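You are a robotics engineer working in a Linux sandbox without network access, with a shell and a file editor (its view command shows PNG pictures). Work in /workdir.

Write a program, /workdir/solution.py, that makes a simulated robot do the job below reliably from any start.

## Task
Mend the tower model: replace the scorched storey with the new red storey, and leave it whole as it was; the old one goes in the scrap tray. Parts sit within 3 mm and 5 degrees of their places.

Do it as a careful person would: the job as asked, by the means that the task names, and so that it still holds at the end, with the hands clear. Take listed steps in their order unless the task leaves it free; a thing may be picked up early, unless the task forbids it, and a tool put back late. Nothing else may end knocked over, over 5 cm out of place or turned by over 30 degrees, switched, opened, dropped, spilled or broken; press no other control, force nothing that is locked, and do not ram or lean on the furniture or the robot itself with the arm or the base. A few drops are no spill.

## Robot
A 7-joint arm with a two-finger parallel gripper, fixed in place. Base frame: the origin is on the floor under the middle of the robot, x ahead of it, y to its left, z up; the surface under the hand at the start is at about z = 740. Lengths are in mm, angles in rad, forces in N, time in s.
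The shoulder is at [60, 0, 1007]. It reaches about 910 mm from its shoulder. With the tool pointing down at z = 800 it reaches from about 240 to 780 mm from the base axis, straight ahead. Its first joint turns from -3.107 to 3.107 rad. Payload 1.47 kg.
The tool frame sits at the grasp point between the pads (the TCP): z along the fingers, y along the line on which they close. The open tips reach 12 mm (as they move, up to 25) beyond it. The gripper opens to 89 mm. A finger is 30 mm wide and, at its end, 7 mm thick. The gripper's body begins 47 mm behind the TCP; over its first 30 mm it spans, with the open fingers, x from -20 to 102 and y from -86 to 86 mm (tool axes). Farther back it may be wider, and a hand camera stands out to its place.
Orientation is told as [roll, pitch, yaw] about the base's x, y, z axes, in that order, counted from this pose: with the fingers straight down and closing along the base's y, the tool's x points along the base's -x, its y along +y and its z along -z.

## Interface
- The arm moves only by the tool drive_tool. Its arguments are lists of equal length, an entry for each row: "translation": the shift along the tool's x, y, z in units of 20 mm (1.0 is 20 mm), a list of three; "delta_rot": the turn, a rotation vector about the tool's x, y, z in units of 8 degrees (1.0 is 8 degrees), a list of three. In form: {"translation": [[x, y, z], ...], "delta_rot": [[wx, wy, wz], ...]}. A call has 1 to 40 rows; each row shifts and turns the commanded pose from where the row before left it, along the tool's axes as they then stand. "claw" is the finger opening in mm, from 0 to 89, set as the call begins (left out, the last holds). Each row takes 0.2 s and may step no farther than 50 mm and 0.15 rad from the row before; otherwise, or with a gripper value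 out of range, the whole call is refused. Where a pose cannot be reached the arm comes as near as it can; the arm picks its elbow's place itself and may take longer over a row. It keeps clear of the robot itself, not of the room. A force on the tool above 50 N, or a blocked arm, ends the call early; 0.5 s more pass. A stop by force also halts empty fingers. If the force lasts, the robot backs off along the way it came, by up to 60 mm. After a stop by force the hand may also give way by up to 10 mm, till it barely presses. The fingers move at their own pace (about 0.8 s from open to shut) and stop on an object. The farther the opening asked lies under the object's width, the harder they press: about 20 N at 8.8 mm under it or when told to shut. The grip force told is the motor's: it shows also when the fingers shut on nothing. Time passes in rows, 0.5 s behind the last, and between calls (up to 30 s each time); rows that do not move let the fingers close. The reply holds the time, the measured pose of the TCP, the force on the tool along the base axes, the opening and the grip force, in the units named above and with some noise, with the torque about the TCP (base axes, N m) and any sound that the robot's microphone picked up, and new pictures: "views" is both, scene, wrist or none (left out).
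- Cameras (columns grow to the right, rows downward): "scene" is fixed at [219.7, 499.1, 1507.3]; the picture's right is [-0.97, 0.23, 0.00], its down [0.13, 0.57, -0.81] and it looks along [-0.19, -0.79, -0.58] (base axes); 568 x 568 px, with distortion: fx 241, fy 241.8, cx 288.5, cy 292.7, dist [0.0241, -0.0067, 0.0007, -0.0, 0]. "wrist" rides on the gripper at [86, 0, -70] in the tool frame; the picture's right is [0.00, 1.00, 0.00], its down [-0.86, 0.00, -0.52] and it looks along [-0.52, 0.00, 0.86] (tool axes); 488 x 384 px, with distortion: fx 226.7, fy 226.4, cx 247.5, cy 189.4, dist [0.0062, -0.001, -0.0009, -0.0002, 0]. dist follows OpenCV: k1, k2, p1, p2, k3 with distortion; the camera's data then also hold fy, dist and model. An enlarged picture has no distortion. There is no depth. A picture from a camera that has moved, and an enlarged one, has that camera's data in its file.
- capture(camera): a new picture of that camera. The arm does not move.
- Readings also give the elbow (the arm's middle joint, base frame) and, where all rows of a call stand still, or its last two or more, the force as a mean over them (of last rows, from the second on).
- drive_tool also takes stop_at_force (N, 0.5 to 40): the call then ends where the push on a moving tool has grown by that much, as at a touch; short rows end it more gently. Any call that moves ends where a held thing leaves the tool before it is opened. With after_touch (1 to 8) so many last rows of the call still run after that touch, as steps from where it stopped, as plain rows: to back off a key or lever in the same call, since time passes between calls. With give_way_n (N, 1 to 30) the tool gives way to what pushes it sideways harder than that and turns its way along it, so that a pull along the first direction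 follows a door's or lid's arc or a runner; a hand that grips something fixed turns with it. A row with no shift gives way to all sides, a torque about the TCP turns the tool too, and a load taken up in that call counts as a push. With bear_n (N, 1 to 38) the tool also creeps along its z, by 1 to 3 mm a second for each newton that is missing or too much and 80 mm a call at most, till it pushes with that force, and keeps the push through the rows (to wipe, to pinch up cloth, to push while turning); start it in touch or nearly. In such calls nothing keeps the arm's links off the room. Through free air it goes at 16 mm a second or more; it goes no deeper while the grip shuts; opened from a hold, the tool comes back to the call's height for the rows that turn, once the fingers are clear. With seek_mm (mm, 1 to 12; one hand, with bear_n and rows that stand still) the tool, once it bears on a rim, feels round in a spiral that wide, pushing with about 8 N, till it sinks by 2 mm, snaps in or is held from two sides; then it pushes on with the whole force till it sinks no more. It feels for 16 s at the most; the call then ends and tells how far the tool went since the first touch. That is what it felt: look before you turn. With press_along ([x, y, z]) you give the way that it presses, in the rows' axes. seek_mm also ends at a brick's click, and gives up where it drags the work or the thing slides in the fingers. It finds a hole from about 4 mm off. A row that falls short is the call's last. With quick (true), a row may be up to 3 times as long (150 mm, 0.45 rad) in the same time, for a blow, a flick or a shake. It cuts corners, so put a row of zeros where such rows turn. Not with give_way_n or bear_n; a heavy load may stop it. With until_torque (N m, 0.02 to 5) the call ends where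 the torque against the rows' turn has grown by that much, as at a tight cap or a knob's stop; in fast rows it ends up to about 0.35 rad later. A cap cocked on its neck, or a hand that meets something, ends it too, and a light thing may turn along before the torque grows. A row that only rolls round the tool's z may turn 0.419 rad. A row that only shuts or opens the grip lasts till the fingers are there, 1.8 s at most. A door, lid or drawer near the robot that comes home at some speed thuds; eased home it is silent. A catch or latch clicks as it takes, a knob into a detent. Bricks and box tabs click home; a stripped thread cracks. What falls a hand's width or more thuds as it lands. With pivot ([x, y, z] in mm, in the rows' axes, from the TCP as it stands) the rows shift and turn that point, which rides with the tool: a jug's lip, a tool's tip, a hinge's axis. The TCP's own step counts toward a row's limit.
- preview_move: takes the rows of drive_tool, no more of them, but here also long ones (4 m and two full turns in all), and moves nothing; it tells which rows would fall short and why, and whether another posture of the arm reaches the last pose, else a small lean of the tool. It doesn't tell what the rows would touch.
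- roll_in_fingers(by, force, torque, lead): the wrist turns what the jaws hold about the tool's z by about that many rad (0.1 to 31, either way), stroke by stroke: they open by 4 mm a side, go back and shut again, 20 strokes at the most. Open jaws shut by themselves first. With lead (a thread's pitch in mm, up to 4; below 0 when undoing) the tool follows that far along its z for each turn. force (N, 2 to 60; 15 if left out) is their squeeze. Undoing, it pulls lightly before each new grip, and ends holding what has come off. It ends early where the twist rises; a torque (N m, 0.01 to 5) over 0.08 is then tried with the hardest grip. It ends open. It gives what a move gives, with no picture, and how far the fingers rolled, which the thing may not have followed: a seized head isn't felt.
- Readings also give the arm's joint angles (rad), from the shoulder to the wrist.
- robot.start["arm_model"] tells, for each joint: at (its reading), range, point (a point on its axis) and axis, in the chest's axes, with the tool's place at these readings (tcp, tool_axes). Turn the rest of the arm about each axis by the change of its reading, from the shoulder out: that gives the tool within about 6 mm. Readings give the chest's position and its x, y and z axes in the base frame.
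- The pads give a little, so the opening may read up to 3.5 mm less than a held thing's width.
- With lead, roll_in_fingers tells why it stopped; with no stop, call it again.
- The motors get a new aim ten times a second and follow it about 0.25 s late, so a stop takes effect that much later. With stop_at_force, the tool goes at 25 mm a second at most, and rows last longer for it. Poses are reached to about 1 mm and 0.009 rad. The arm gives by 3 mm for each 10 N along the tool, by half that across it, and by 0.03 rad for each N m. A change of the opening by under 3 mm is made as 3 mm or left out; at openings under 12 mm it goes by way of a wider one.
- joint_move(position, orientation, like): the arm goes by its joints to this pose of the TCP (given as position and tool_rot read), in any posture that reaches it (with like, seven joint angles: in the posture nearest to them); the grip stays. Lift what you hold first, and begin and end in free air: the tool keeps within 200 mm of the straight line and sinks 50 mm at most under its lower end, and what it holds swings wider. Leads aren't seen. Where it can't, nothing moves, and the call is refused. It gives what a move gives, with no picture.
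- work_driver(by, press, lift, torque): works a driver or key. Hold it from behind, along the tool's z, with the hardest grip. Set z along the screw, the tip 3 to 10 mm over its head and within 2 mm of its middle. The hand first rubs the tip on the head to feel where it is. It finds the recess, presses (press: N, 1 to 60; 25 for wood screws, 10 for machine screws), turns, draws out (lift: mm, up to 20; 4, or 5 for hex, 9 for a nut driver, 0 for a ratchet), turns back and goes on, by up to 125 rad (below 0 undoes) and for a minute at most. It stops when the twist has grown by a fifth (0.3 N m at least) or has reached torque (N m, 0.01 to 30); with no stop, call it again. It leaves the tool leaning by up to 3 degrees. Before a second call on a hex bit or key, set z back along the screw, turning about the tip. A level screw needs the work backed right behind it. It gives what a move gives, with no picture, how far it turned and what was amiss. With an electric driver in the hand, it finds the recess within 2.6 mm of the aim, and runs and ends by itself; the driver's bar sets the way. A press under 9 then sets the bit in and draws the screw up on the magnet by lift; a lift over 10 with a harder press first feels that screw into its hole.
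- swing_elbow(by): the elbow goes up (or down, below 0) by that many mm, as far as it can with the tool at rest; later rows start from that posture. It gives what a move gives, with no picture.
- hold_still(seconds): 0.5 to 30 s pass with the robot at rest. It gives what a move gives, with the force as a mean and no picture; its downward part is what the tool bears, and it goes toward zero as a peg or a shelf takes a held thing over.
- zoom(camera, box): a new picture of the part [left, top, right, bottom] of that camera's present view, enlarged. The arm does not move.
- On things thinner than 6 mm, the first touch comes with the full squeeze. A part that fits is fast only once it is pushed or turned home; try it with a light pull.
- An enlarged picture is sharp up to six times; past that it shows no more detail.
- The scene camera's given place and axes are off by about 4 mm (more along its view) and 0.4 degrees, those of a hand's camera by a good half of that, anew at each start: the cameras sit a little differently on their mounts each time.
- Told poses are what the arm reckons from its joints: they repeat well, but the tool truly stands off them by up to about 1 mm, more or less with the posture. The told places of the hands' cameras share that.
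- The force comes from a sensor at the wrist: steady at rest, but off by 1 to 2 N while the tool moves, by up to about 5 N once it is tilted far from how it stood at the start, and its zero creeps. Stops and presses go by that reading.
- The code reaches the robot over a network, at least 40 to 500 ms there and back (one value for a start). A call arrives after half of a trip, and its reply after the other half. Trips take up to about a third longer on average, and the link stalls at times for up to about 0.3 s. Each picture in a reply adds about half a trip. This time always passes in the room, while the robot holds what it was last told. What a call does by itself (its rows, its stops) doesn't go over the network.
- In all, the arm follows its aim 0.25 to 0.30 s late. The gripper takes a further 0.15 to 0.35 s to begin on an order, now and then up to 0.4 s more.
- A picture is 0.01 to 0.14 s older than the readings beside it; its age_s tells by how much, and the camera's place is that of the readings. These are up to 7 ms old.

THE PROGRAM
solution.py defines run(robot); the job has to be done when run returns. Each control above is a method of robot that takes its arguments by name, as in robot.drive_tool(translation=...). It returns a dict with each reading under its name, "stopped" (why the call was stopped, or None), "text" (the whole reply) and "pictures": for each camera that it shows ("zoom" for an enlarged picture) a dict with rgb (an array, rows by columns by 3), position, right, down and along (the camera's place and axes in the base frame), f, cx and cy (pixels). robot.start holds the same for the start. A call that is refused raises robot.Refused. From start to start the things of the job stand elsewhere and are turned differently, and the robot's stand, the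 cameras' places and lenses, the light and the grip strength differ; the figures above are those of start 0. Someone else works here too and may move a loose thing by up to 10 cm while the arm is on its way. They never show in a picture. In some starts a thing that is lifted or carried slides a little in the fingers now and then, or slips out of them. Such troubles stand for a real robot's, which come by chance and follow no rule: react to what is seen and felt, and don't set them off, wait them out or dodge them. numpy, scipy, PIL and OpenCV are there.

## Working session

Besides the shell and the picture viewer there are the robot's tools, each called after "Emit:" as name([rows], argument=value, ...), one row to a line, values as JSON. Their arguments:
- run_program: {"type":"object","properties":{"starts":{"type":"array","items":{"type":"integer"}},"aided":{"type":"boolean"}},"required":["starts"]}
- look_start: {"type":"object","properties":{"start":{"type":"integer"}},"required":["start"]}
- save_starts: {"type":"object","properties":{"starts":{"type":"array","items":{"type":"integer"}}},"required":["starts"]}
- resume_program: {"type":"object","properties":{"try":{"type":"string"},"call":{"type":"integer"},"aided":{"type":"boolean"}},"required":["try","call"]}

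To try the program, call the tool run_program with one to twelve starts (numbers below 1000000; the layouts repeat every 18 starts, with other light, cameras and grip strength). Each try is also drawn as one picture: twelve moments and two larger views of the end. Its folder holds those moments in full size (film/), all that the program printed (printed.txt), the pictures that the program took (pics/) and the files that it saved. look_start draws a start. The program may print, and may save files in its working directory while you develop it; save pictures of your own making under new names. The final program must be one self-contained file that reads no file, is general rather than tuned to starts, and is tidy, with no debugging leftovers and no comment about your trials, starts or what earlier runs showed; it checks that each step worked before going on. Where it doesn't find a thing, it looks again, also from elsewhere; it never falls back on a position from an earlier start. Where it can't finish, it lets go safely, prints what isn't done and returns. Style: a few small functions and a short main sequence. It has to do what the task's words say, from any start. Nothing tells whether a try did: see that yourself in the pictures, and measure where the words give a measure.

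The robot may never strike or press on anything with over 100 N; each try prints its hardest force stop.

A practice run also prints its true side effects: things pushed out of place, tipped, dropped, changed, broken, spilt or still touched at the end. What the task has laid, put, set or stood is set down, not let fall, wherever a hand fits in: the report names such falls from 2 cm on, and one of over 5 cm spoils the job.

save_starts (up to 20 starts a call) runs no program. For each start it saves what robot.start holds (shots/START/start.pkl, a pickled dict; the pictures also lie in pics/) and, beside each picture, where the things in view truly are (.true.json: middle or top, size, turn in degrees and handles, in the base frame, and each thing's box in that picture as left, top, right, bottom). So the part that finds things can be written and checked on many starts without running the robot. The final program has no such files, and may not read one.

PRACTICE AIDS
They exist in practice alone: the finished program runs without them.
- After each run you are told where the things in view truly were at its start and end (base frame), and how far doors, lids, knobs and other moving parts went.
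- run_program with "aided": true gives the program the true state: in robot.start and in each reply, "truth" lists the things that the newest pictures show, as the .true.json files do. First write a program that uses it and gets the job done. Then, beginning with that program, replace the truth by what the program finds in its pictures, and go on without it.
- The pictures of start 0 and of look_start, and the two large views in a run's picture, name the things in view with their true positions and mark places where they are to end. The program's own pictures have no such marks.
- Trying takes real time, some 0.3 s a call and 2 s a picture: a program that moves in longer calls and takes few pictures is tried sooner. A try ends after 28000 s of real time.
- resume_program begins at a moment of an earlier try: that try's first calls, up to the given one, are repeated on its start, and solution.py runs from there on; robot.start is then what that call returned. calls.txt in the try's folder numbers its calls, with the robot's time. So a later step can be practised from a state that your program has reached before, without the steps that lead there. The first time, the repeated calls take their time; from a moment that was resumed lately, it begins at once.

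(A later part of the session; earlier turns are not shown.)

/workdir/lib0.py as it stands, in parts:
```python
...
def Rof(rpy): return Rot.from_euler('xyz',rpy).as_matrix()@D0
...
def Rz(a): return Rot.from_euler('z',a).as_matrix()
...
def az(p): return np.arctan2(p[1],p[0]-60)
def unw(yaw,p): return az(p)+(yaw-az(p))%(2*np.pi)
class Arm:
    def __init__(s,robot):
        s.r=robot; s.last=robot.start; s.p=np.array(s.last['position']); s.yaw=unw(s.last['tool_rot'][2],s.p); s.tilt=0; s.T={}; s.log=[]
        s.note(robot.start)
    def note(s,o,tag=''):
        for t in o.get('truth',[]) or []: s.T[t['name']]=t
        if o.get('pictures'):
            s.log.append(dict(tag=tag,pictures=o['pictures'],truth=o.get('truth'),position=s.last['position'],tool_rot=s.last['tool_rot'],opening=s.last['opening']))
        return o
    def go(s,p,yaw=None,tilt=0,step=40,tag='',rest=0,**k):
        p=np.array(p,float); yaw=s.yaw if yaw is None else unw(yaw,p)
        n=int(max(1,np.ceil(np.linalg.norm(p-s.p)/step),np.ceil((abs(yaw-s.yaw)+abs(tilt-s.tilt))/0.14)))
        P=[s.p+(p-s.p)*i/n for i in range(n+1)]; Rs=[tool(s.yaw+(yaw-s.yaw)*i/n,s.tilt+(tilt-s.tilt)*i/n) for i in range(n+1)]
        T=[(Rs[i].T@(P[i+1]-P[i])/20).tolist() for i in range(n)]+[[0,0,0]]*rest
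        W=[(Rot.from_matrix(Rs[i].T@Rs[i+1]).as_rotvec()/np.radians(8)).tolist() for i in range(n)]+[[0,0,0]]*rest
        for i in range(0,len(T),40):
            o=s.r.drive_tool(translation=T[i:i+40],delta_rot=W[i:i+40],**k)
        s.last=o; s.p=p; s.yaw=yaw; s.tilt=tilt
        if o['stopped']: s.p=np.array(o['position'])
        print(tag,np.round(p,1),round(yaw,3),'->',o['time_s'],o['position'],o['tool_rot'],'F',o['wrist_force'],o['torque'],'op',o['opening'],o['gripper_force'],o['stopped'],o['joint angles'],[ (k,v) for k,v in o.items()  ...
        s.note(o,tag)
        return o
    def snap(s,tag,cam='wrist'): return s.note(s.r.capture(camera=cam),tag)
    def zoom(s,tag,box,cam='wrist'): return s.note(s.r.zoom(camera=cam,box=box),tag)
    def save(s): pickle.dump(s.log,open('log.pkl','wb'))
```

View /workdir/pics/a.png

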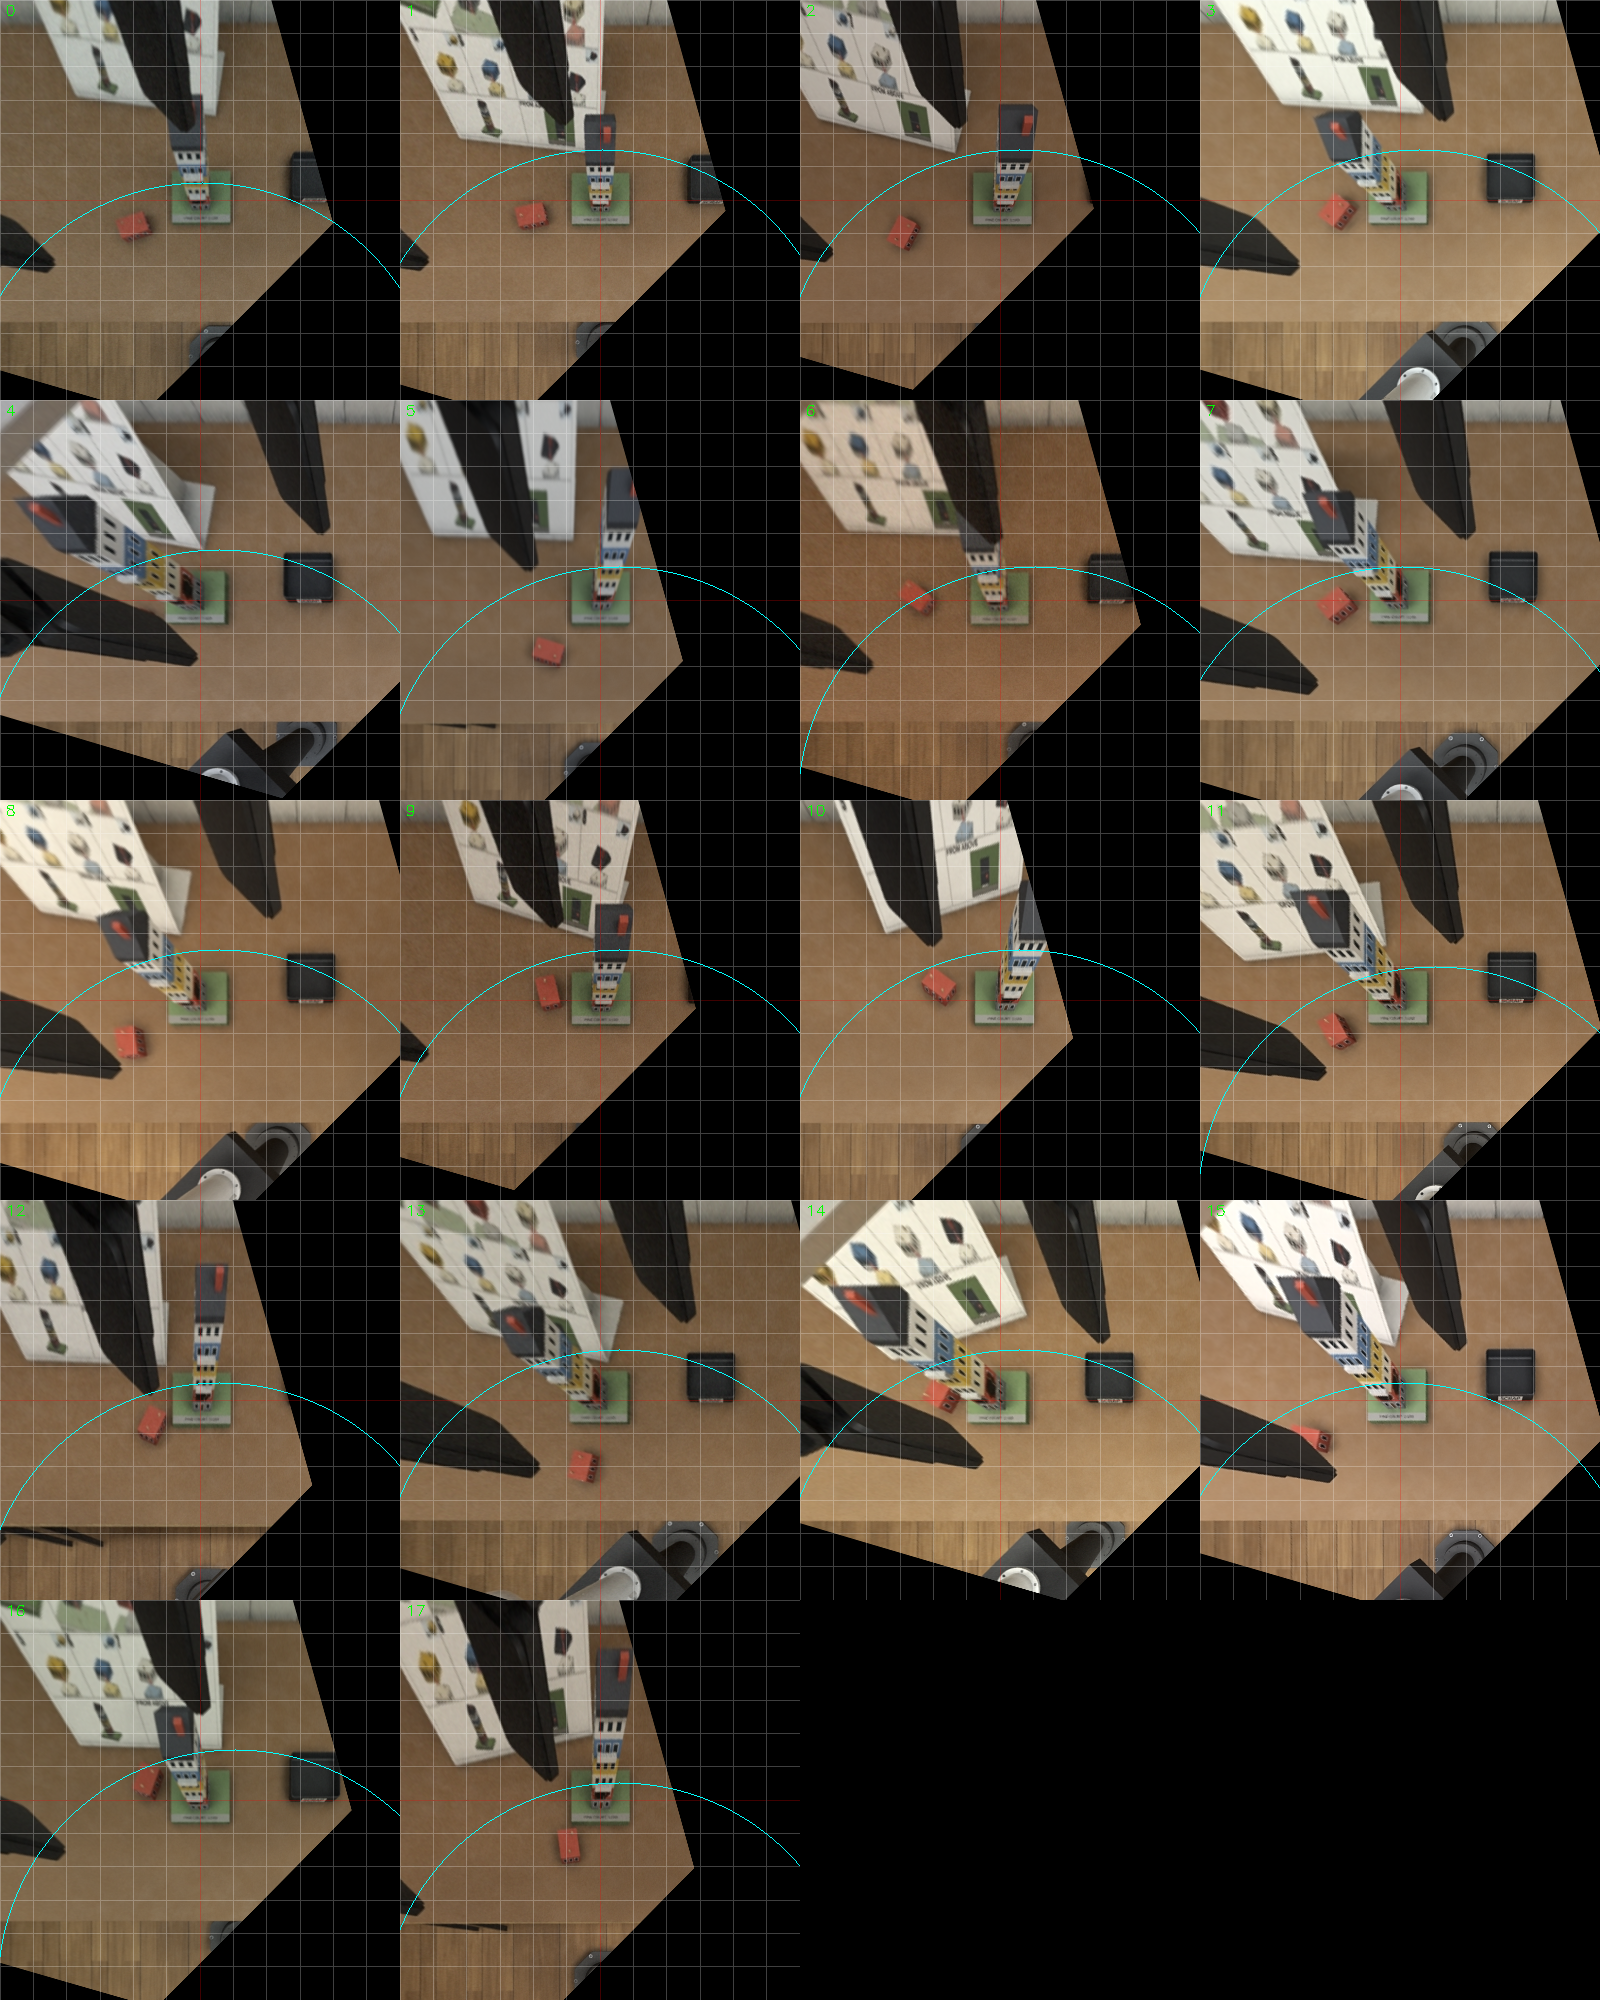

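```bash
cd /workdir; sed -i "s/,\[ (k,v) for k,v in o.items() if k not in('stopped',/,[ (k,v) for k,v in o.items() if not k.startswith(('joints allow','stopped')) and k not in('stopped',/" lib0.py
cat > body.py <<'E'
CLAW=0
def run(robot):
    a=Arm(robot); T=a.T
    try: main(a,T)
    finally: a.save()
def origin(t):
    y=np.radians(t['yaw']); p=np.array(t['centre'],float)
    if t['size'][1]>89: p+=5*np.array([-np.sin(y),np.cos(y),0])
    p[2]=t['foot_top_z'][0]; return p,y
def main(a,T):
    c,y0=origin(T['grey storey']); Y=y0-np.pi/2
    def at(x,y,z): p=c+Rz(y0)@[x,y,0]; p[2]=z; return p
    a.go([*a.p[:2],1120]); a.go(at(0,-150,1100),Y); a.go(at(0,-40,1030),Y,views='wrist',tag='look')
    red=origin(T['red storey'])[0]
    spots=[at(x,y,740) for x,y in[(165,-40),(0,-180),(120,-180),(-120,-180),(240,-180),(-240,-180),(360,-180)]]
    spots=[s for s in spots if np.linalg.norm((s-red)[:2])>150]
    names=['model roof','white storey','blue storey','yellow storey','cream storey']
    G=27.5
    def state(n):
        t=T[n]; print('   TRUE',n,t['centre'],t['yaw'],t['tilt'],t['foot_top_z'],'rel',np.round(Rof(a.last['tool_rot']).T@(origin(t)[0]-a.last['position']),1))
    def pick(n,tilt=0):
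        for i in range(3):
            p,y=origin(T[n]); a.go([*p[:2],max(a.p[2],p[2]+90)],y-np.pi/2,tilt,claw=76)
            a.go(p+[0,0,80],tilt=tilt,views='wrist',tag='hover '+n); state(n)
            if np.linalg.norm(origin(T[n])[0]-p)<2: break
            print('MOVED',n)
        if T[n]['tilt']>10: raise Exception('tumbled')
        a.go(p+[0,0,G+abs(tilt)*10],tilt=tilt,step=20)
        a.go(a.p,tilt=tilt,claw=CLAW,tag='shut')
        o=a.go(a.p+[0,0,15],tilt=tilt,step=5,tag='lift')
        o=a.go(a.p+[0,0,25],tilt=tilt,step=15,views='wrist',tag='lifted '+n,rest=2); state(n)
        return o['opening']>45
    def put(n,p,yaw,tilt=0):
        g=G+abs(tilt)*10
        if p[2]+70>a.p[2]: a.go([*a.p[:2],p[2]+70],tilt=tilt)
        a.go([*p[:2],a.p[2]],yaw,tilt,step=30)
        o=a.go(p+[0,0,g+25],tilt=tilt,step=30,views='wrist',tag='over '+n); state(n)
        if o['opening']<45: return False
        q=origin(T[n])[0]; off=q-o['position']
        if np.hypot(*off[:2])>1.5: print('SLID',n,off); a.go([*(p-off)[:2],a.p[2]],tilt=tilt)
        a.go(a.p-[0,0,35],tilt=tilt,step=3,stop_at_force=5,tag='down'); print('   seat',a.p[2]-g-p[2])
        a.go(a.p,tilt=tilt,claw=72,tag='open')
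        a.go(a.p+[0,0,55],tilt=tilt,step=20,views='wrist',tag='left '+n); state(n)
        return True
    def carry(n,p,yaw,tilt=0):
        for i in range(3):
            if pick(n,tilt) and put(n,p,yaw,tilt): return
            print('LOST',n); a.go([*a.p[:2],1040],claw=80); a.go(at(0,-100,1100),Y,views='both',tag='lost'); state(n)
        raise Exception('lost')
    for k,(n,s) in enumerate(zip(names,spots)):
        carry(n,s,Y); a.go([*a.p[:2],942-31*k+60])
    tray=np.array(T['scrap tray']['top'])
    carry('scorched storey',tray,az(tray)+np.pi,-0.35); a.go([*a.p[:2],880],tilt=-0.35); a.go(at(100,-100,880),Y)
    for k,n in enumerate(['red storey']+names[::-1]):
        carry(n,at(0,0,787+31*k),Y)
    a.go(at(0,-150,1060),Y,views='both',tag='end')
E
cat lib0.py body.py > solution.py
```

```text
(no output)
```

Emit:
run_program(starts=[0], aided=true)

```text
start 0: the program crashed; ended at 115 s after 64 calls; force stops 0; side effects: none; picture: runs/004_start0/film.png
truly, at the start (base frame, mm): grey storey middle [534.0, -463.0, 775.0], turned -135.0 degrees; red storey middle [607.0, -264.0, 759.0], turned -27.0 degrees; cream storey middle [530.0, -460.0, 837.0], turned -135.0 degrees; yellow storey middle [534.0, -463.0, 868.0], turned -135.0 degrees; blue storey middle [530.0, -460.0, 899.0], turned -135.0 degrees; white storey middle [534.0, -463.0, 930.0], turned -135.0 degrees; model roof middle [534.0, -463.0, 964.0], turned -135.0 degrees; scorched storey middle [534.0, -463.0, 806.0], turned -135.0 degrees; scrap tray top [339.0, -735.0, 744.0], turned -135.0 degrees
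truly, at the end (base frame, mm): grey storey middle [534.0, -463.0, 775.0], turned -135.0 degrees; red storey middle [607.0, -264.0, 759.0], turned -27.0 degrees; cream storey middle [149.0, -586.0, 759.0], turned -135.0 degrees; yellow storey middle [236.0, -504.0, 759.0], turned -135.0 degrees; blue storey middle [319.0, -418.0, 759.0], turned -135.0 degrees; white storey middle [407.0, -336.0, 759.0], turned -135.0 degrees; model roof middle [390.0, -551.0, 762.0], turned -135.0 degrees; scorched storey middle [534.0, -463.0, 806.0], turned -135.0 degrees; scrap tray top [339.0, -735.0, 744.0], turned -135.0 degrees; scrap tray middle [339.0, -735.0, 754.0], turned -135.0 degrees; tower baseboard middle [534.0, -463.0, 752.0], turned -135.0 degrees
.1, 0.4, -0.6] [-0.07, -0.02, 0.0] op 54.1 19.6 None [-0.597, 0.796, -0.278, 1.22, 0.216, 1.155, -0.093] []
lifted cream storey [ 533.5 -463.5  885.5] 2.356 -> 103.4 [533.7, -462.8, 885.4] [0.0, -0.001, 2.353] F [-0.1, 0.5, -0.9] [-0.08, -0.02, -0.01] op 54.1 20.1 None [-0.599, 0.773, -0.281, 1.182, 0.209, 1.215, -0.089] [('mean force', [-0.43, 0.42, -0.69])]
   TRUE cream storey [531.0, -460.0, 878.0] -135.0 0 [858.0, 897.0] rel [ 1.1 -0.1 27.4]
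 [ 152.2 -590.3  885.5] 2.356 -> 107.0 [152.3, -589.9, 885.5] [-0.002, 0.0, 2.354] F [0.4, 0.0, -0.4] [-0.01, 0.04, -0.01] op 54.1 19.8 None [-1.08, 0.538, -0.421, 1.595, 0.243, 1.061, -0.778] []
over cream storey [ 152.2 -590.3  792.5] 2.356 -> 108.5 [151.6, -590.0, 793.2] [0.0, 0.0, 2.353] F [-0.2, 0.0, -0.3] [0.0, -0.03, -0.01] op 54.1 19.8 None [-1.103, 0.668, -0.377, 1.669, 0.305, 0.862, -0.819] []
   TRUE cream storey [149.0, -587.0, 786.0] -135.0 0 [766.0, 805.0] rel [ 1.  -0.3 27.2]
down [ 152.2 -590.3  757.5] 2.356 -> 111.5 [151.5, -590.1, 767.2] [0.0, 0.0, 2.353] F [-0.2, 0.4, 0.4] [-0.05, -0.02, -0.01] op 54.1 19.8 stopped in row 11: the force on the tool changed by as much as was asked; the commanded pose now lies on the row's line, as far along as the tool got [-1.115, 0.716, -0.36, 1.672, 0.325, 0.815, -0.829] []
   seat -0.2999999999999545
open [ 151.5 -590.1  767.2] 2.356 -> 112.8 [151.7, -589.0, 767.2] [0.0, 0.0, 2.353] F [-0.2, 0.3, -0.2] [-0.04, -0.03, 0.0] op 71.5 0.0 None [-1.114, 0.712, -0.36, 1.676, 0.323, 0.813, -0.829] [('mean force', [-0.26, 0.29, 0.0])]
left cream storey [ 151.5 -590.1  822.2] 2.356 -> 114.1 [151.3, -589.5, 822.2] [0.0, 0.0, 2.353] F [-0.1, 0.1, 0.0] [0.0, -0.01, 0.0] op 71.5 0.2 None [-1.094, 0.62, -0.391, 1.66, 0.283, 0.92, -0.805] []
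   TRUE cream storey [149.0, -586.0, 759.0] -135.0 0 [740.0, 779.0] rel [ 0.9 -0.9 82.2]
 [ 151.5 -590.1  878. ] 2.356 -> 115.3 [151.7, -588.9, 876.9] [-0.002, 0.0, 2.353] F [0.2, 0.6, -0.2] [-0.07, 0.02, 0.0] op 71.5 0.2 None [-1.082, 0.543, -0.414, 1.613, 0.244, 1.038, -0.78] []
Traceback (most recent call last):
  File "solution.py", line 40, in run
    try: main(a,T)
         ~~~~^^^^^
  File "solution.py", line 88, in main
    tray=np.array(T['scrap tray']['top'])
                  ~~~~~~~~~~~~~~~^^^^^^^
KeyError: 'top'
```

```bash
cd /workdir; d=$(ls -d runs/* | tail -1); sed 's/\] *\[-\?[0-9.]*, [^]]*\] \[(/ [(/' $d/printed.txt | cut -c1-220 | head -120
```

```text
 [ 361.9 -288.4 1120. ] 0.0 -> 0.8 [362.2, -288.3, 1120.5] [0.0, 0.0, 0.0] F [0.1, -0.2, 0.3] [0.04, 0.02, -0.01] op 88.9 0.1 None [-0.499, -0.195, -0.229, 1.805, -0.044, 1.529, 2.419] []
 [ 427.9 -356.9 1100. ] 2.356 -> 5.0 [428.3, -356.5, 1099.1] [0.0, -0.003, 2.354] F [0.3, 0.3, 0.1] [-0.04, 0.04, 0.0] op 88.9 0.1 None [-0.489, 0.14, -0.311, 1.501, 0.044, 1.511, -0.012] []
look [ 505.7 -434.7 1030. ] 2.356 -> 7.3 [506.2, -434.3, 1031.5] [0.0, -0.001, 2.353] F [0.0, -0.1, 0.1] [0.01, 0.0, 0.0] op 88.9 0.1 None [-0.586, 0.572, -0.302, 1.089, 0.162, 1.503, -0.065] []
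 [ 534. -463. 1032.] 2.356 -> 8.7 [534.3, -462.6, 1032.2] [0.0, -0.001, 2.353] F [0.0, 0.0, -0.2] [0.0, -0.01, 0.0] op 75.9 0.1 None [-0.691, 0.887, -0.269, 0.55, 0.209, 1.723, -0.042] []
hover model roof [ 534. -463. 1022.] 2.356 -> 10.4 [534.1, -462.9, 1021.8] [0.0, -0.002, 2.351] F [-0.1, 0.2, 0.4] [-0.02, -0.02, 0.0] op 75.9 0.1 None [-0.67, 0.838, -0.276, 0.67, 0.204, 1.653, -0.051] []
   TRUE model roof [534.0, -463.0, 964.0] -135.0 0 [942.0, 986.0] rel [ 0.2  0.1 79.8]
 [ 534.  -463.   969.5] 2.356 -> 11.8 [534.1, -462.6, 969.3] [0.0, -0.002, 2.353] F [0.1, 0.1, 0.1] [-0.02, 0.0, -0.01] op 75.9 0.0 None [-0.625, 0.759, -0.283, 0.962, 0.195, 1.445, -0.068] []
shut [ 534.  -463.   969.5] 2.356 -> 13.9 [534.0, -462.7, 969.3] [0.0, -0.004, 2.353] F [0.0, -0.2, 0.1] [0.02, 0.0, 0.0] op 54.1 19.9 None [-0.625, 0.761, -0.283, 0.962, 0.195, 1.445, -0.068] [('mean force', [0.07, -0.1
lift [ 534.  -463.   984.5] 2.356 -> 15.2 [533.9, -462.6, 983.6] [0.0, -0.003, 2.351] F [0.2, 0.0, -0.8] [-0.01, 0.04, 0.0] op 54.1 20.1 None [-0.632, 0.768, -0.283, 0.906, 0.195, 1.492, -0.065] []
lifted model roof [ 534.  -463.  1009.5] 2.356 -> 16.8 [534.4, -462.9, 1009.0] [0.0, -0.002, 2.353] F [-0.1, 0.0, -0.7] [0.0, -0.03, -0.01] op 54.1 19.6 None [-0.654, 0.805, -0.278, 0.768, 0.197, 1.59, -0.056] [('mean fo
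   TRUE model roof [535.0, -463.0, 1003.0] -135.0 0 [981.0, 1026.0] rel [ 0.5 -0.4 28. ]
 [ 389.  -551.4 1009.5] 2.356 -> 18.8 [389.5, -551.4, 1009.5] [-0.002, -0.002, 2.353] F [-0.1, 0.1, -0.6] [-0.02, -0.02, 0.01] op 54.1 19.7 None [-0.853, 0.667, -0.319, 1.007, 0.197, 1.497, -0.333] []
over model roof [ 389.  -551.4  792.5] 2.356 -> 21.1 [389.6, -551.5, 793.2] [0.0, 0.0, 2.351] F [-0.1, 0.3, -0.5] [-0.04, -0.03, 0.0] op 54.1 20.4 None [-0.829, 0.803, -0.281, 1.41, 0.246, 0.962, -0.379] []
   TRUE model roof [390.0, -552.0, 788.0] -135.0 0 [766.0, 810.0] rel [ 0.6  0.1 27.2]
down [ 389.  -551.4  757.5] 2.356 -> 24.1 [389.8, -550.9, 767.4] [0.0, -0.002, 2.353] F [0.0, -0.2, 0.4] [0.05, 0.01, 0.0] op 54.1 19.8 stopped in row 11: the force on the tool changed by as much as was asked; the comman
   seat -0.10000000000002274
open [ 389.8 -550.9  767.4] 2.356 -> 25.4 [389.8, -551.0, 767.4] [0.0, -0.002, 2.353] F [0.2, -0.1, 0.0] [0.0, 0.02, 0.01] op 72.3 0.0 None [-0.833, 0.845, -0.271, 1.415, 0.255, 0.918, -0.382] [('mean force', [0.07, -0.1
left model roof [ 389.8 -550.9  822.4] 2.356 -> 26.8 [389.1, -551.1, 822.3] [0.0, -0.002, 2.353] F [-0.1, 0.3, 0.1] [-0.04, -0.01, 0.0] op 72.3 0.0 None [-0.826, 0.759, -0.288, 1.396, 0.232, 1.019, -0.372] []
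   TRUE model roof [390.0, -551.0, 762.0] -135.0 0 [740.0, 784.0] rel [ 0.7 -0.7 82.3]
 [ 389.8 -550.9 1002. ] 2.356 -> 28.7 [389.5, -550.9, 1002.2] [0.0, 0.0, 2.353] F [-0.1, 0.3, 0.2] [-0.04, -0.03, -0.01] op 72.3 0.0 None [-0.852, 0.658, -0.312, 1.04, 0.188, 1.47, -0.332] []
 [ 534. -463. 1002.] 2.356 -> 30.4 [533.0, -463.5, 1002.0] [0.002, -0.002, 2.351] F [-0.1, 0.2, 0.1] [-0.04, -0.02, 0.0] op 76.4 0.0 None [-0.656, 0.787, -0.26, 0.815, 0.182, 1.559, -0.054] []
hover white storey [ 534. -463.  991.] 2.356 -> 31.4 [533.1, -463.2, 991.6] [0.0, -0.002, 2.353] F [0.0, 0.3, 0.4] [-0.05, 0.0, 0.01] op 76.4 0.1 None [-0.649, 0.771, -0.26, 0.873, 0.182, 1.517, -0.058] []
   TRUE white storey [534.0, -463.0, 930.0] -135.0 0 [911.0, 950.0] rel [ 0.7 -0.8 80.6]
 [ 534.  -463.   938.5] 2.356 -> 32.8 [533.8, -463.5, 939.0] [0.0, -0.002, 2.353] F [-0.1, 0.1, 0.8] [-0.03, -0.02, 0.0] op 76.4 0.1 None [-0.625, 0.75, -0.26, 1.063, 0.182, 1.351, -0.07] []
shut [ 534.  -463.   938.5] 2.356 -> 34.9 [533.6, -463.5, 938.5] [0.0, -0.002, 2.353] F [-0.2, 0.4, 0.4] [-0.08, -0.03, 0.01] op 54.1 19.8 None [-0.625, 0.75, -0.26, 1.065, 0.182, 1.349, -0.07] [('mean force', [-0.09, 0.
lift [ 534.  -463.   953.5] 2.356 -> 36.2 [533.3, -463.0, 953.2] [0.0, -0.002, 2.353] F [-0.2, -0.1, -0.9] [0.03, -0.04, -0.02] op 54.1 19.3 None [-0.63, 0.75, -0.26, 1.021, 0.18, 1.393, -0.066] []
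lifted white storey [ 534.  -463.   978.5] 2.356 -> 37.7 [533.6, -463.6, 978.4] [0.0, -0.002, 2.353] F [0.0, 0.3, -0.7] [-0.04, -0.01, -0.01] op 54.1 20.2 None [-0.644, 0.764, -0.258, 0.925, 0.18, 1.473, -0.061] [('mean 
   TRUE white storey [534.0, -464.0, 970.0] -135.0 0 [951.0, 990.0] rel [ 0.6 -0.  27.4]
 [ 406.7 -335.7  978.5] 2.356 -> 39.8 [405.9, -336.2, 978.5] [0.0, -0.002, 2.353] F [0.0, 0.2, -0.3] [-0.03, -0.01, 0.0] op 54.1 19.7 None [-0.475, 0.038, -0.3, 1.963, 0.012, 1.143, 0.007] []
over white storey [ 406.7 -335.7  792.5] 2.356 -> 42.0 [406.3, -336.6, 792.1] [0.0, -0.002, 2.351] F [-0.2, 0.5, -0.8] [-0.1, -0.04, -0.01] op 54.1 19.4 None [-0.501, 0.332, -0.271, 2.185, 0.147, 0.642, -0.087] []
   TRUE white storey [407.0, -337.0, 784.0] -135.0 0 [764.0, 804.0] rel [ 0.8 -0.2 28.1]
down [ 406.7 -335.7  757.5] 2.356 -> 44.8 [406.7, -335.9, 767.6] [0.0, -0.002, 2.353] F [-0.3, 0.2, 0.4] [0.0, 0.0, 0.01] op 54.1 19.5 stopped in row 10: the force on the tool changed by as much as was asked; the command
   seat 0.10000000000002274
open [ 406.7 -335.9  767.6] 2.356 -> 46.1 [406.7, -335.9, 767.6] [0.0, -0.002, 2.353] F [-0.3, 0.4, 0.0] [-0.05, -0.05, 0.01] op 71.5 0.0 None [-0.513, 0.389, -0.255, 2.189, 0.176, 0.583, -0.106] [('mean force', [-0.2, 0
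left white storey [ 406.7 -335.9  822.6] 2.356 -> 47.4 [405.8, -336.5, 822.3] [0.0, -0.002, 2.353] F [-0.2, 0.3, -0.1] [-0.03, -0.03, 0.0] op 71.5 0.0 None [-0.487, 0.264, -0.29, 2.175, 0.115, 0.717, -0.065] []
   TRUE white storey [407.0, -336.0, 759.0] -135.0 0 [740.0, 779.0] rel [ 0.7 -1.2 82.3]
 [ 406.7 -335.9  971. ] 2.356 -> 49.0 [406.2, -336.1, 970.4] [0.0, 0.0, 2.353] F [0.0, -0.1, -0.1] [0.02, -0.01, 0.01] op 71.5 0.0 None [-0.461, 0.045, -0.314, 1.981, 0.016, 1.119, 0.007] []
 [ 533.5 -463.5  971. ] 2.356 -> 50.9 [533.4, -464.0, 971.9] [0.0, -0.003, 2.353] F [-0.1, -0.2, 0.4] [0.0, -0.04, -0.01] op 75.7 0.1 None [-0.628, 0.764, -0.284, 0.948, 0.197, 1.456, -0.072] []
hover blue storey [ 533.5 -463.5  960. ] 2.356 -> 51.8 [533.3, -463.4, 959.9] [-0.002, -0.002, 2.353] F [-0.2, 0.4, 0.1] [-0.05, -0.04, 0.0] op 75.7 0.0 None [-0.621, 0.756, -0.284, 0.997, 0.197, 1.414, -0.073] []
   TRUE blue storey [530.0, -460.0, 899.0] -135.0 0 [880.0, 919.0] rel [ 0.4  0.1 79.9]
 [ 533.5 -463.5  907.5] 2.356 -> 53.2 [533.3, -463.6, 907.9] [-0.002, -0.002, 2.353] F [0.0, 0.3, 0.3] [-0.06, -0.01, 0.0] op 75.7 0.0 None [-0.607, 0.763, -0.281, 1.134, 0.202, 1.272, -0.084] []
shut [ 533.5 -463.5  907.5] 2.356 -> 55.2 [533.2, -463.4, 907.6] [0.0, -0.002, 2.353] F [-0.1, 0.4, 0.2] [-0.05, -0.03, 0.0] op 54.1 19.1 None [-0.606, 0.763, -0.281, 1.136, 0.202, 1.271, -0.084] [('mean force', [-0.1, 0
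lift [ 533.5 -463.5  922.5] 2.356 -> 56.5 [533.0, -464.1, 922.1] [0.0, -0.002, 2.353] F [-0.3, 0.3, -0.6] [-0.03, -0.04, 0.01] op 54.1 19.5 None [-0.611, 0.757, -0.281, 1.103, 0.199, 1.307, -0.082] []
lifted blue storey [ 533.5 -463.5  947.5] 2.356 -> 58.1 [533.5, -463.5, 946.9] [0.0, -0.002, 2.353] F [0.1, 0.3, -0.4] [-0.04, 0.01, 0.0] op 54.1 19.7 None [-0.618, 0.756, -0.281, 1.035, 0.195, 1.377, -0.075] [('mean for
   TRUE blue storey [530.0, -460.0, 939.0] -135.0 0 [919.0, 958.0] rel [ 0.1 -0.  27.9]
 [ 321.9 -420.6  947.5] 2.356 -> 61.2 [322.0, -420.7, 947.9] [0.0, -0.002, 2.353] F [-0.1, 0.1, -0.5] [0.0, -0.03, 0.0] op 54.1 20.0 None [-0.627, 0.115, -0.403, 1.97, 0.051, 1.07, -0.264] []
over blue storey [ 321.9 -420.6  792.5] 2.356 -> 63.3 [322.1, -420.9, 793.2] [-0.002, -0.002, 2.353] F [-0.3, 0.5, -0.6] [-0.08, -0.03, 0.0] op 54.1 19.1 None [-0.667, 0.374, -0.354, 2.131, 0.206, 0.672, -0.372] []
   TRUE blue storey [319.0, -418.0, 785.0] -135.0 0 [765.0, 804.0] rel [ 0.8  0.2 28.2]
down [ 321.9 -420.6  757.5] 2.356 -> 66.3 [322.5, -421.4, 767.4] [0.0, -0.002, 2.353] F [-0.3, 0.4, 0.5] [-0.05, -0.05, 0.01] op 54.1 19.8 stopped in row 11: the force on the tool changed by as much as was asked; the com
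   seat -0.10000000000002274
open [ 322.5 -421.4  767.4] 2.356 -> 68.7 [321.6, -421.0, 767.5] [0.0, -0.002, 2.353] F [-0.3, 0.0, 0.3] [0.0, -0.05, 0.01] op 71.5 0.0 None [-0.684, 0.433, -0.332, 2.135, 0.241, 0.611, -0.396] [('mean force', [-0.16, 0.
left blue storey [ 322.5 -421.4  822.4] 2.356 -> 70.0 [321.7, -420.2, 822.4] [0.0, -0.002, 2.353] F [-0.3, 0.3, 0.3] [-0.03, -0.04, -0.01] op 71.5 0.1 None [-0.649, 0.309, -0.375, 2.122, 0.168, 0.738, -0.344] []
   TRUE blue storey [319.0, -418.0, 759.0] -135.0 0 [740.0, 779.0] rel [ 1.7  0.3 82.4]
 [ 322.5 -421.4  940. ] 2.356 -> 71.4 [321.4, -420.4, 940.0] [0.0, 0.0, 2.353] F [-0.5, 0.2, 0.0] [0.0, -0.07, 0.01] op 71.5 0.1 None [-0.616, 0.119, -0.414, 1.99, 0.056, 1.044, -0.267] []
 [ 534. -463.  940.] 2.356 -> 73.4 [532.5, -463.0, 939.4] [0.002, -0.004, 2.351] F [-0.1, -0.4, -0.2] [0.04, -0.02, 0.01] op 75.7 0.1 None [-0.607, 0.752, -0.295, 1.063, 0.202, 1.356, -0.079] []
hover yellow storey [ 534. -463.  929.] 2.356 -> 74.5 [532.9, -462.6, 928.5] [0.0, -0.001, 2.353] F [-0.1, 0.2, 0.1] [-0.04, -0.02, 0.0] op 75.7 0.1 None [-0.602, 0.75, -0.293, 1.098, 0.206, 1.321, -0.084] []
   TRUE yellow storey [534.0, -463.0, 868.0] -135.0 0 [849.0, 888.0] rel [ 1.1 -0.5 79.5]
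 [ 534.  -463.   876.5] 2.356 -> 75.9 [533.2, -462.3, 876.8] [0.0, 0.0, 2.354] F [-0.2, 0.3, 0.1] [-0.04, -0.04, 0.01] op 75.7 0.0 None [-0.595, 0.778, -0.284, 1.201, 0.215, 1.192, -0.093] []
shut [ 534.  -463.   876.5] 2.356 -> 77.9 [532.9, -462.3, 876.1] [0.0, -0.001, 2.353] F [-0.1, 0.3, 0.0] [-0.02, 0.0, 0.0] op 54.1 20.0 None [-0.595, 0.778, -0.284, 1.204, 0.215, 1.19, -0.093] [('mean force', [-0.13, 0.3
lift [ 534.  -463.   891.5] 2.356 -> 79.3 [532.9, -462.5, 891.5] [0.0, -0.001, 2.353] F [-0.1, 0.1, -0.5] [-0.01, -0.03, 0.0] op 54.1 20.1 None [-0.597, 0.766, -0.286, 1.178, 0.211, 1.227, -0.089] []
lifted yellow storey [ 534.  -463.   916.5] 2.356 -> 80.9 [532.7, -461.9, 916.4] [0.0, -0.001, 2.353] F [-0.2, 0.4, -0.8] [-0.05, -0.03, -0.01] op 54.1 20.0 None [-0.6, 0.752, -0.29, 1.129, 0.204, 1.288, -0.084] [('mean 
   TRUE yellow storey [534.0, -463.0, 909.0] -135.0 0 [889.0, 929.0] rel [ 1.7 -0.1 27.4]
 [ 237.  -505.4  916.5] 2.356 -> 83.8 [236.1, -504.8, 916.3] [0.0, -0.001, 2.354] F [-0.1, -0.1, -0.5] [0.0, -0.02, 0.0] op 54.1 20.3 None [-0.826, 0.288, -0.45, 1.859, 0.145, 1.028, -0.548] []
over yellow storey [ 237.  -505.4  792.5] 2.356 -> 85.5 [236.1, -504.7, 791.9] [0.0, -0.001, 2.353] F [0.1, 0.0, -0.3] [0.0, 0.02, -0.01] op 54.1 20.0 None [-0.871, 0.49, -0.389, 1.967, 0.269, 0.737, -0.63] []
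   TRUE yellow storey [237.0, -506.0, 784.0] -135.0 0 [765.0, 804.0] rel [ 1.6  0.3 26.9]
SLID yellow storey [  0.9  -1.3 -26.9]
 [ 236.1 -504.1  792.5] 2.356 -> 86.5 [234.6, -503.0, 792.0] [0.0, -0.001, 2.353] F [-0.6, 0.2, -0.7] [-0.01, -0.1, -0.01] op 54.1 19.6 None [-0.869, 0.483, -0.391, 1.976, 0.267, 0.733, -0.632] []
down [ 236.1 -504.1  757.5] 2.356 -> 89.5 [234.6, -504.0, 766.9] [0.0, -0.001, 2.353] F [-0.5, 0.3, 0.2] [-0.02, -0.08, -0.01] op 54.1 19.8 stopped in row 11: the force on the tool changed by as much as was asked; the co
   seat -0.6000000000000227
open [ 234.6 -504.   766.9] 2.356 -> 91.0 [234.7, -503.1, 766.8] [0.0, -0.001, 2.353] F [-0.2, 0.3, 0.0] [-0.04, -0.04, 0.0] op 71.5 0.0 None [-0.887, 0.536, -0.368, 1.977, 0.297, 0.681, -0.651] [('mean force', [-0.23, 0
left yellow storey [ 234.6 -504.   821.9] 2.356 -> 92.3 [234.6, -503.4, 821.7] [0.0, 0.0, 2.353] F [0.0, 0.4, -0.1] [-0.06, -0.01, 0.0] op 71.5 0.0 None [-0.855, 0.428, -0.412, 1.963, 0.234, 0.798, -0.609] []
   TRUE yellow storey [236.0, -504.0, 759.0] -135.0 0 [740.0, 779.0] rel [ 1.4 -0.6 81.7]
 [ 234.6 -504.   909. ] 2.356 -> 93.7 [235.0, -503.1, 908.6] [0.0, -0.001, 2.353] F [0.0, 0.4, -0.2] [-0.06, -0.02, -0.01] op 71.5 0.1 None [-0.824, 0.291, -0.452, 1.878, 0.148, 1.007, -0.552] []
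 [ 533.5 -463.5  909. ] 2.356 -> 96.2 [533.6, -462.4, 908.7] [0.0, -0.003, 2.353] F [-0.1, 0.4, 0.0] [-0.06, -0.03, 0.0] op 75.7 0.1 None [-0.6, 0.761, -0.286, 1.138, 0.206, 1.272, -0.084] []
hover cream storey [ 533.5 -463.5  898. ] 2.356 -> 97.1 [534.0, -462.3, 897.9] [0.0, -0.001, 2.353] F [-0.2, 0.2, 0.0] [-0.03, -0.04, -0.01] op 75.7 0.1 None [-0.599, 0.766, -0.284, 1.159, 0.208, 1.244, -0.086] []
   TRUE cream storey [530.0, -460.0, 837.0] -135.0 0 [818.0, 857.0] rel [ 0.6  1.2 79.9]
 [ 533.5 -463.5  845.5] 2.356 -> 98.5 [533.8, -462.9, 846.1] [0.0, 0.0, 2.353] F [-0.2, 0.2, 0.3] [-0.04, -0.04, 0.0] op 75.7 0.2 None [-0.597, 0.808, -0.274, 1.237, 0.22, 1.124, -0.096] []
shut [ 533.5 -463.5  845.5] 2.356 -> 100.5 [533.7, -462.4, 845.2] [-0.002, -0.001, 2.353] F [-0.2, 0.2, -0.3] [-0.01, -0.05, -0.01] op 54.1 19.8 None [-0.597, 0.808, -0.274, 1.239, 0.22, 1.122, -0.098] [('mean force', [-
lift [ 533.5 -463.5  860.5] 2.356 -> 101.8 [533.8, -462.6, 859.9] [0.0, -0.001, 2.353] F [-0.1, 0.4, -0.6] [-0.07, -0.02, 0.0] op 54.1 19.6 None [-0.597, 0.796, -0.278, 1.22, 0.216, 1.155, -0.093] []
lifted cream storey [ 533.5 -463.5  885.5] 2.356 -> 103.4 [533.7, -462.8, 885.4] [0.0, -0.001, 2.353] F [-0.1, 0.5, -0.9] [-0.08, -0.02, -0.01] op 54.1 20.1 None [-0.599, 0.773, -0.281, 1.182, 0.209, 1.215, -0.089] [('me
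   TRUE cream storey [531.0, -460.0, 878.0] -135.0 0 [858.0, 897.0] rel [ 1.1 -0.1 27.4]
 [ 152.2 -590.3  885.5] 2.356 -> 107.0 [152.3, -589.9, 885.5] [-0.002, 0.0, 2.354] F [0.4, 0.0, -0.4] [-0.01, 0.04, -0.01] op 54.1 19.8 None [-1.08, 0.538, -0.421, 1.595, 0.243, 1.061, -0.778] []
over cream storey [ 152.2 -590.3  792.5] 2.356 -> 108.5 [151.6, -590.0, 793.2] [0.0, 0.0, 2.353] F [-0.2, 0.0, -0.3] [0.0, -0.03, -0.01] op 54.1 19.8 None [-1.103, 0.668, -0.377, 1.669, 0.305, 0.862, -0.819] []
   TRUE cream storey [149.0, -587.0, 786.0] -135.0 0 [766.0, 805.0] rel [ 1.  -0.3 27.2]
down [ 152.2 -590.3  757.5] 2.356 -> 111.5 [151.5, -590.1, 767.2] [0.0, 0.0, 2.353] F [-0.2, 0.4, 0.4] [-0.05, -0.02, -0.01] op 54.1 19.8 stopped in row 11: the force on the tool changed by as much as was asked; the comm
   seat -0.2999999999999545
open [ 151.5 -590.1  767.2] 2.356 -> 112.8 [151.7, -589.0, 767.2] [0.0, 0.0, 2.353] F [-0.2, 0.3, -0.2] [-0.04, -0.03, 0.0] op 71.5 0.0 None [-1.114, 0.712, -0.36, 1.676, 0.323, 0.813, -0.829] [('mean force', [-0.26, 0.2
left cream storey [ 151.5 -590.1  822.2] 2.356 -> 114.1 [151.3, -589.5, 822.2] [0.0, 0.0, 2.353] F [-0.1, 0.1, 0.0] [0.0, -0.01, 0.0] op 71.5 0.2 None [-1.094, 0.62, -0.391, 1.66, 0.283, 0.92, -0.805] []
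   TRUE cream storey [149.0, -586.0, 759.0] -135.0 0 [740.0, 779.0] rel [ 0.9 -0.9 82.2]
 [ 151.5 -590.1  878. ] 2.356 -> 115.3 [151.7, -588.9, 876.9] [-0.002, 0.0, 2.353] F [0.2, 0.6, -0.2] [-0.07, 0.02, 0.0] op 71.5 0.2 None [-1.082, 0.543, -0.414, 1.613, 0.244, 1.038, -0.78] []
Traceback (most recent call last):
  File "solution.py", line 40, in run
    try: main(a,T)
         ~~~~^^^^^
  File "solution.py", line 88, in main
    tray=np.array(T['scrap tray']['top'])
                  ~~~~~~~~~~~~~~~^^^^^^^
KeyError: 'top'
```

```bash
cd /workdir; python3 - <<'E'
s=open('lib0.py').read()
s=s.replace("        print(tag,np.round","        print(tag,np.round").replace("'pictures','truth')])","'pictures','truth')],file=LOG)").replace("class Arm:","LOG=open('moves.txt','w',buffering=1)\nclass Arm:")
s=s.replace("s.T[t['name']]=t","s.T[t['name']]={**s.T.get(t['name'],{}),**t}")
open('lib0.py','w').write(s)
s=open('body.py').read()
s=s.replace("tray=np.array(T['scrap tray']['top'])","t=T['scrap tray']; tray=np.array([*t.get('top',t.get('centre'))[:2],744])")
s=s.replace("(origin(t)[0]-a.last['position']),1))","(origin(t)[0]-a.last['position']),1),a.last['opening'],a.last['gripper_force'],a.last['time_s'],file=LOG)")
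s=s.replace("print('   seat',a.p[2]-g-p[2])","print(n[:3],'seat %.1f'%(a.p[2]-g-p[2]),end='; ')").replace(">1.5: print('SLID'",">2: print('SLID'")
open('body.py','w').write(s)
E
cat lib0.py body.py > solution.py
```

```text
(no output)
```

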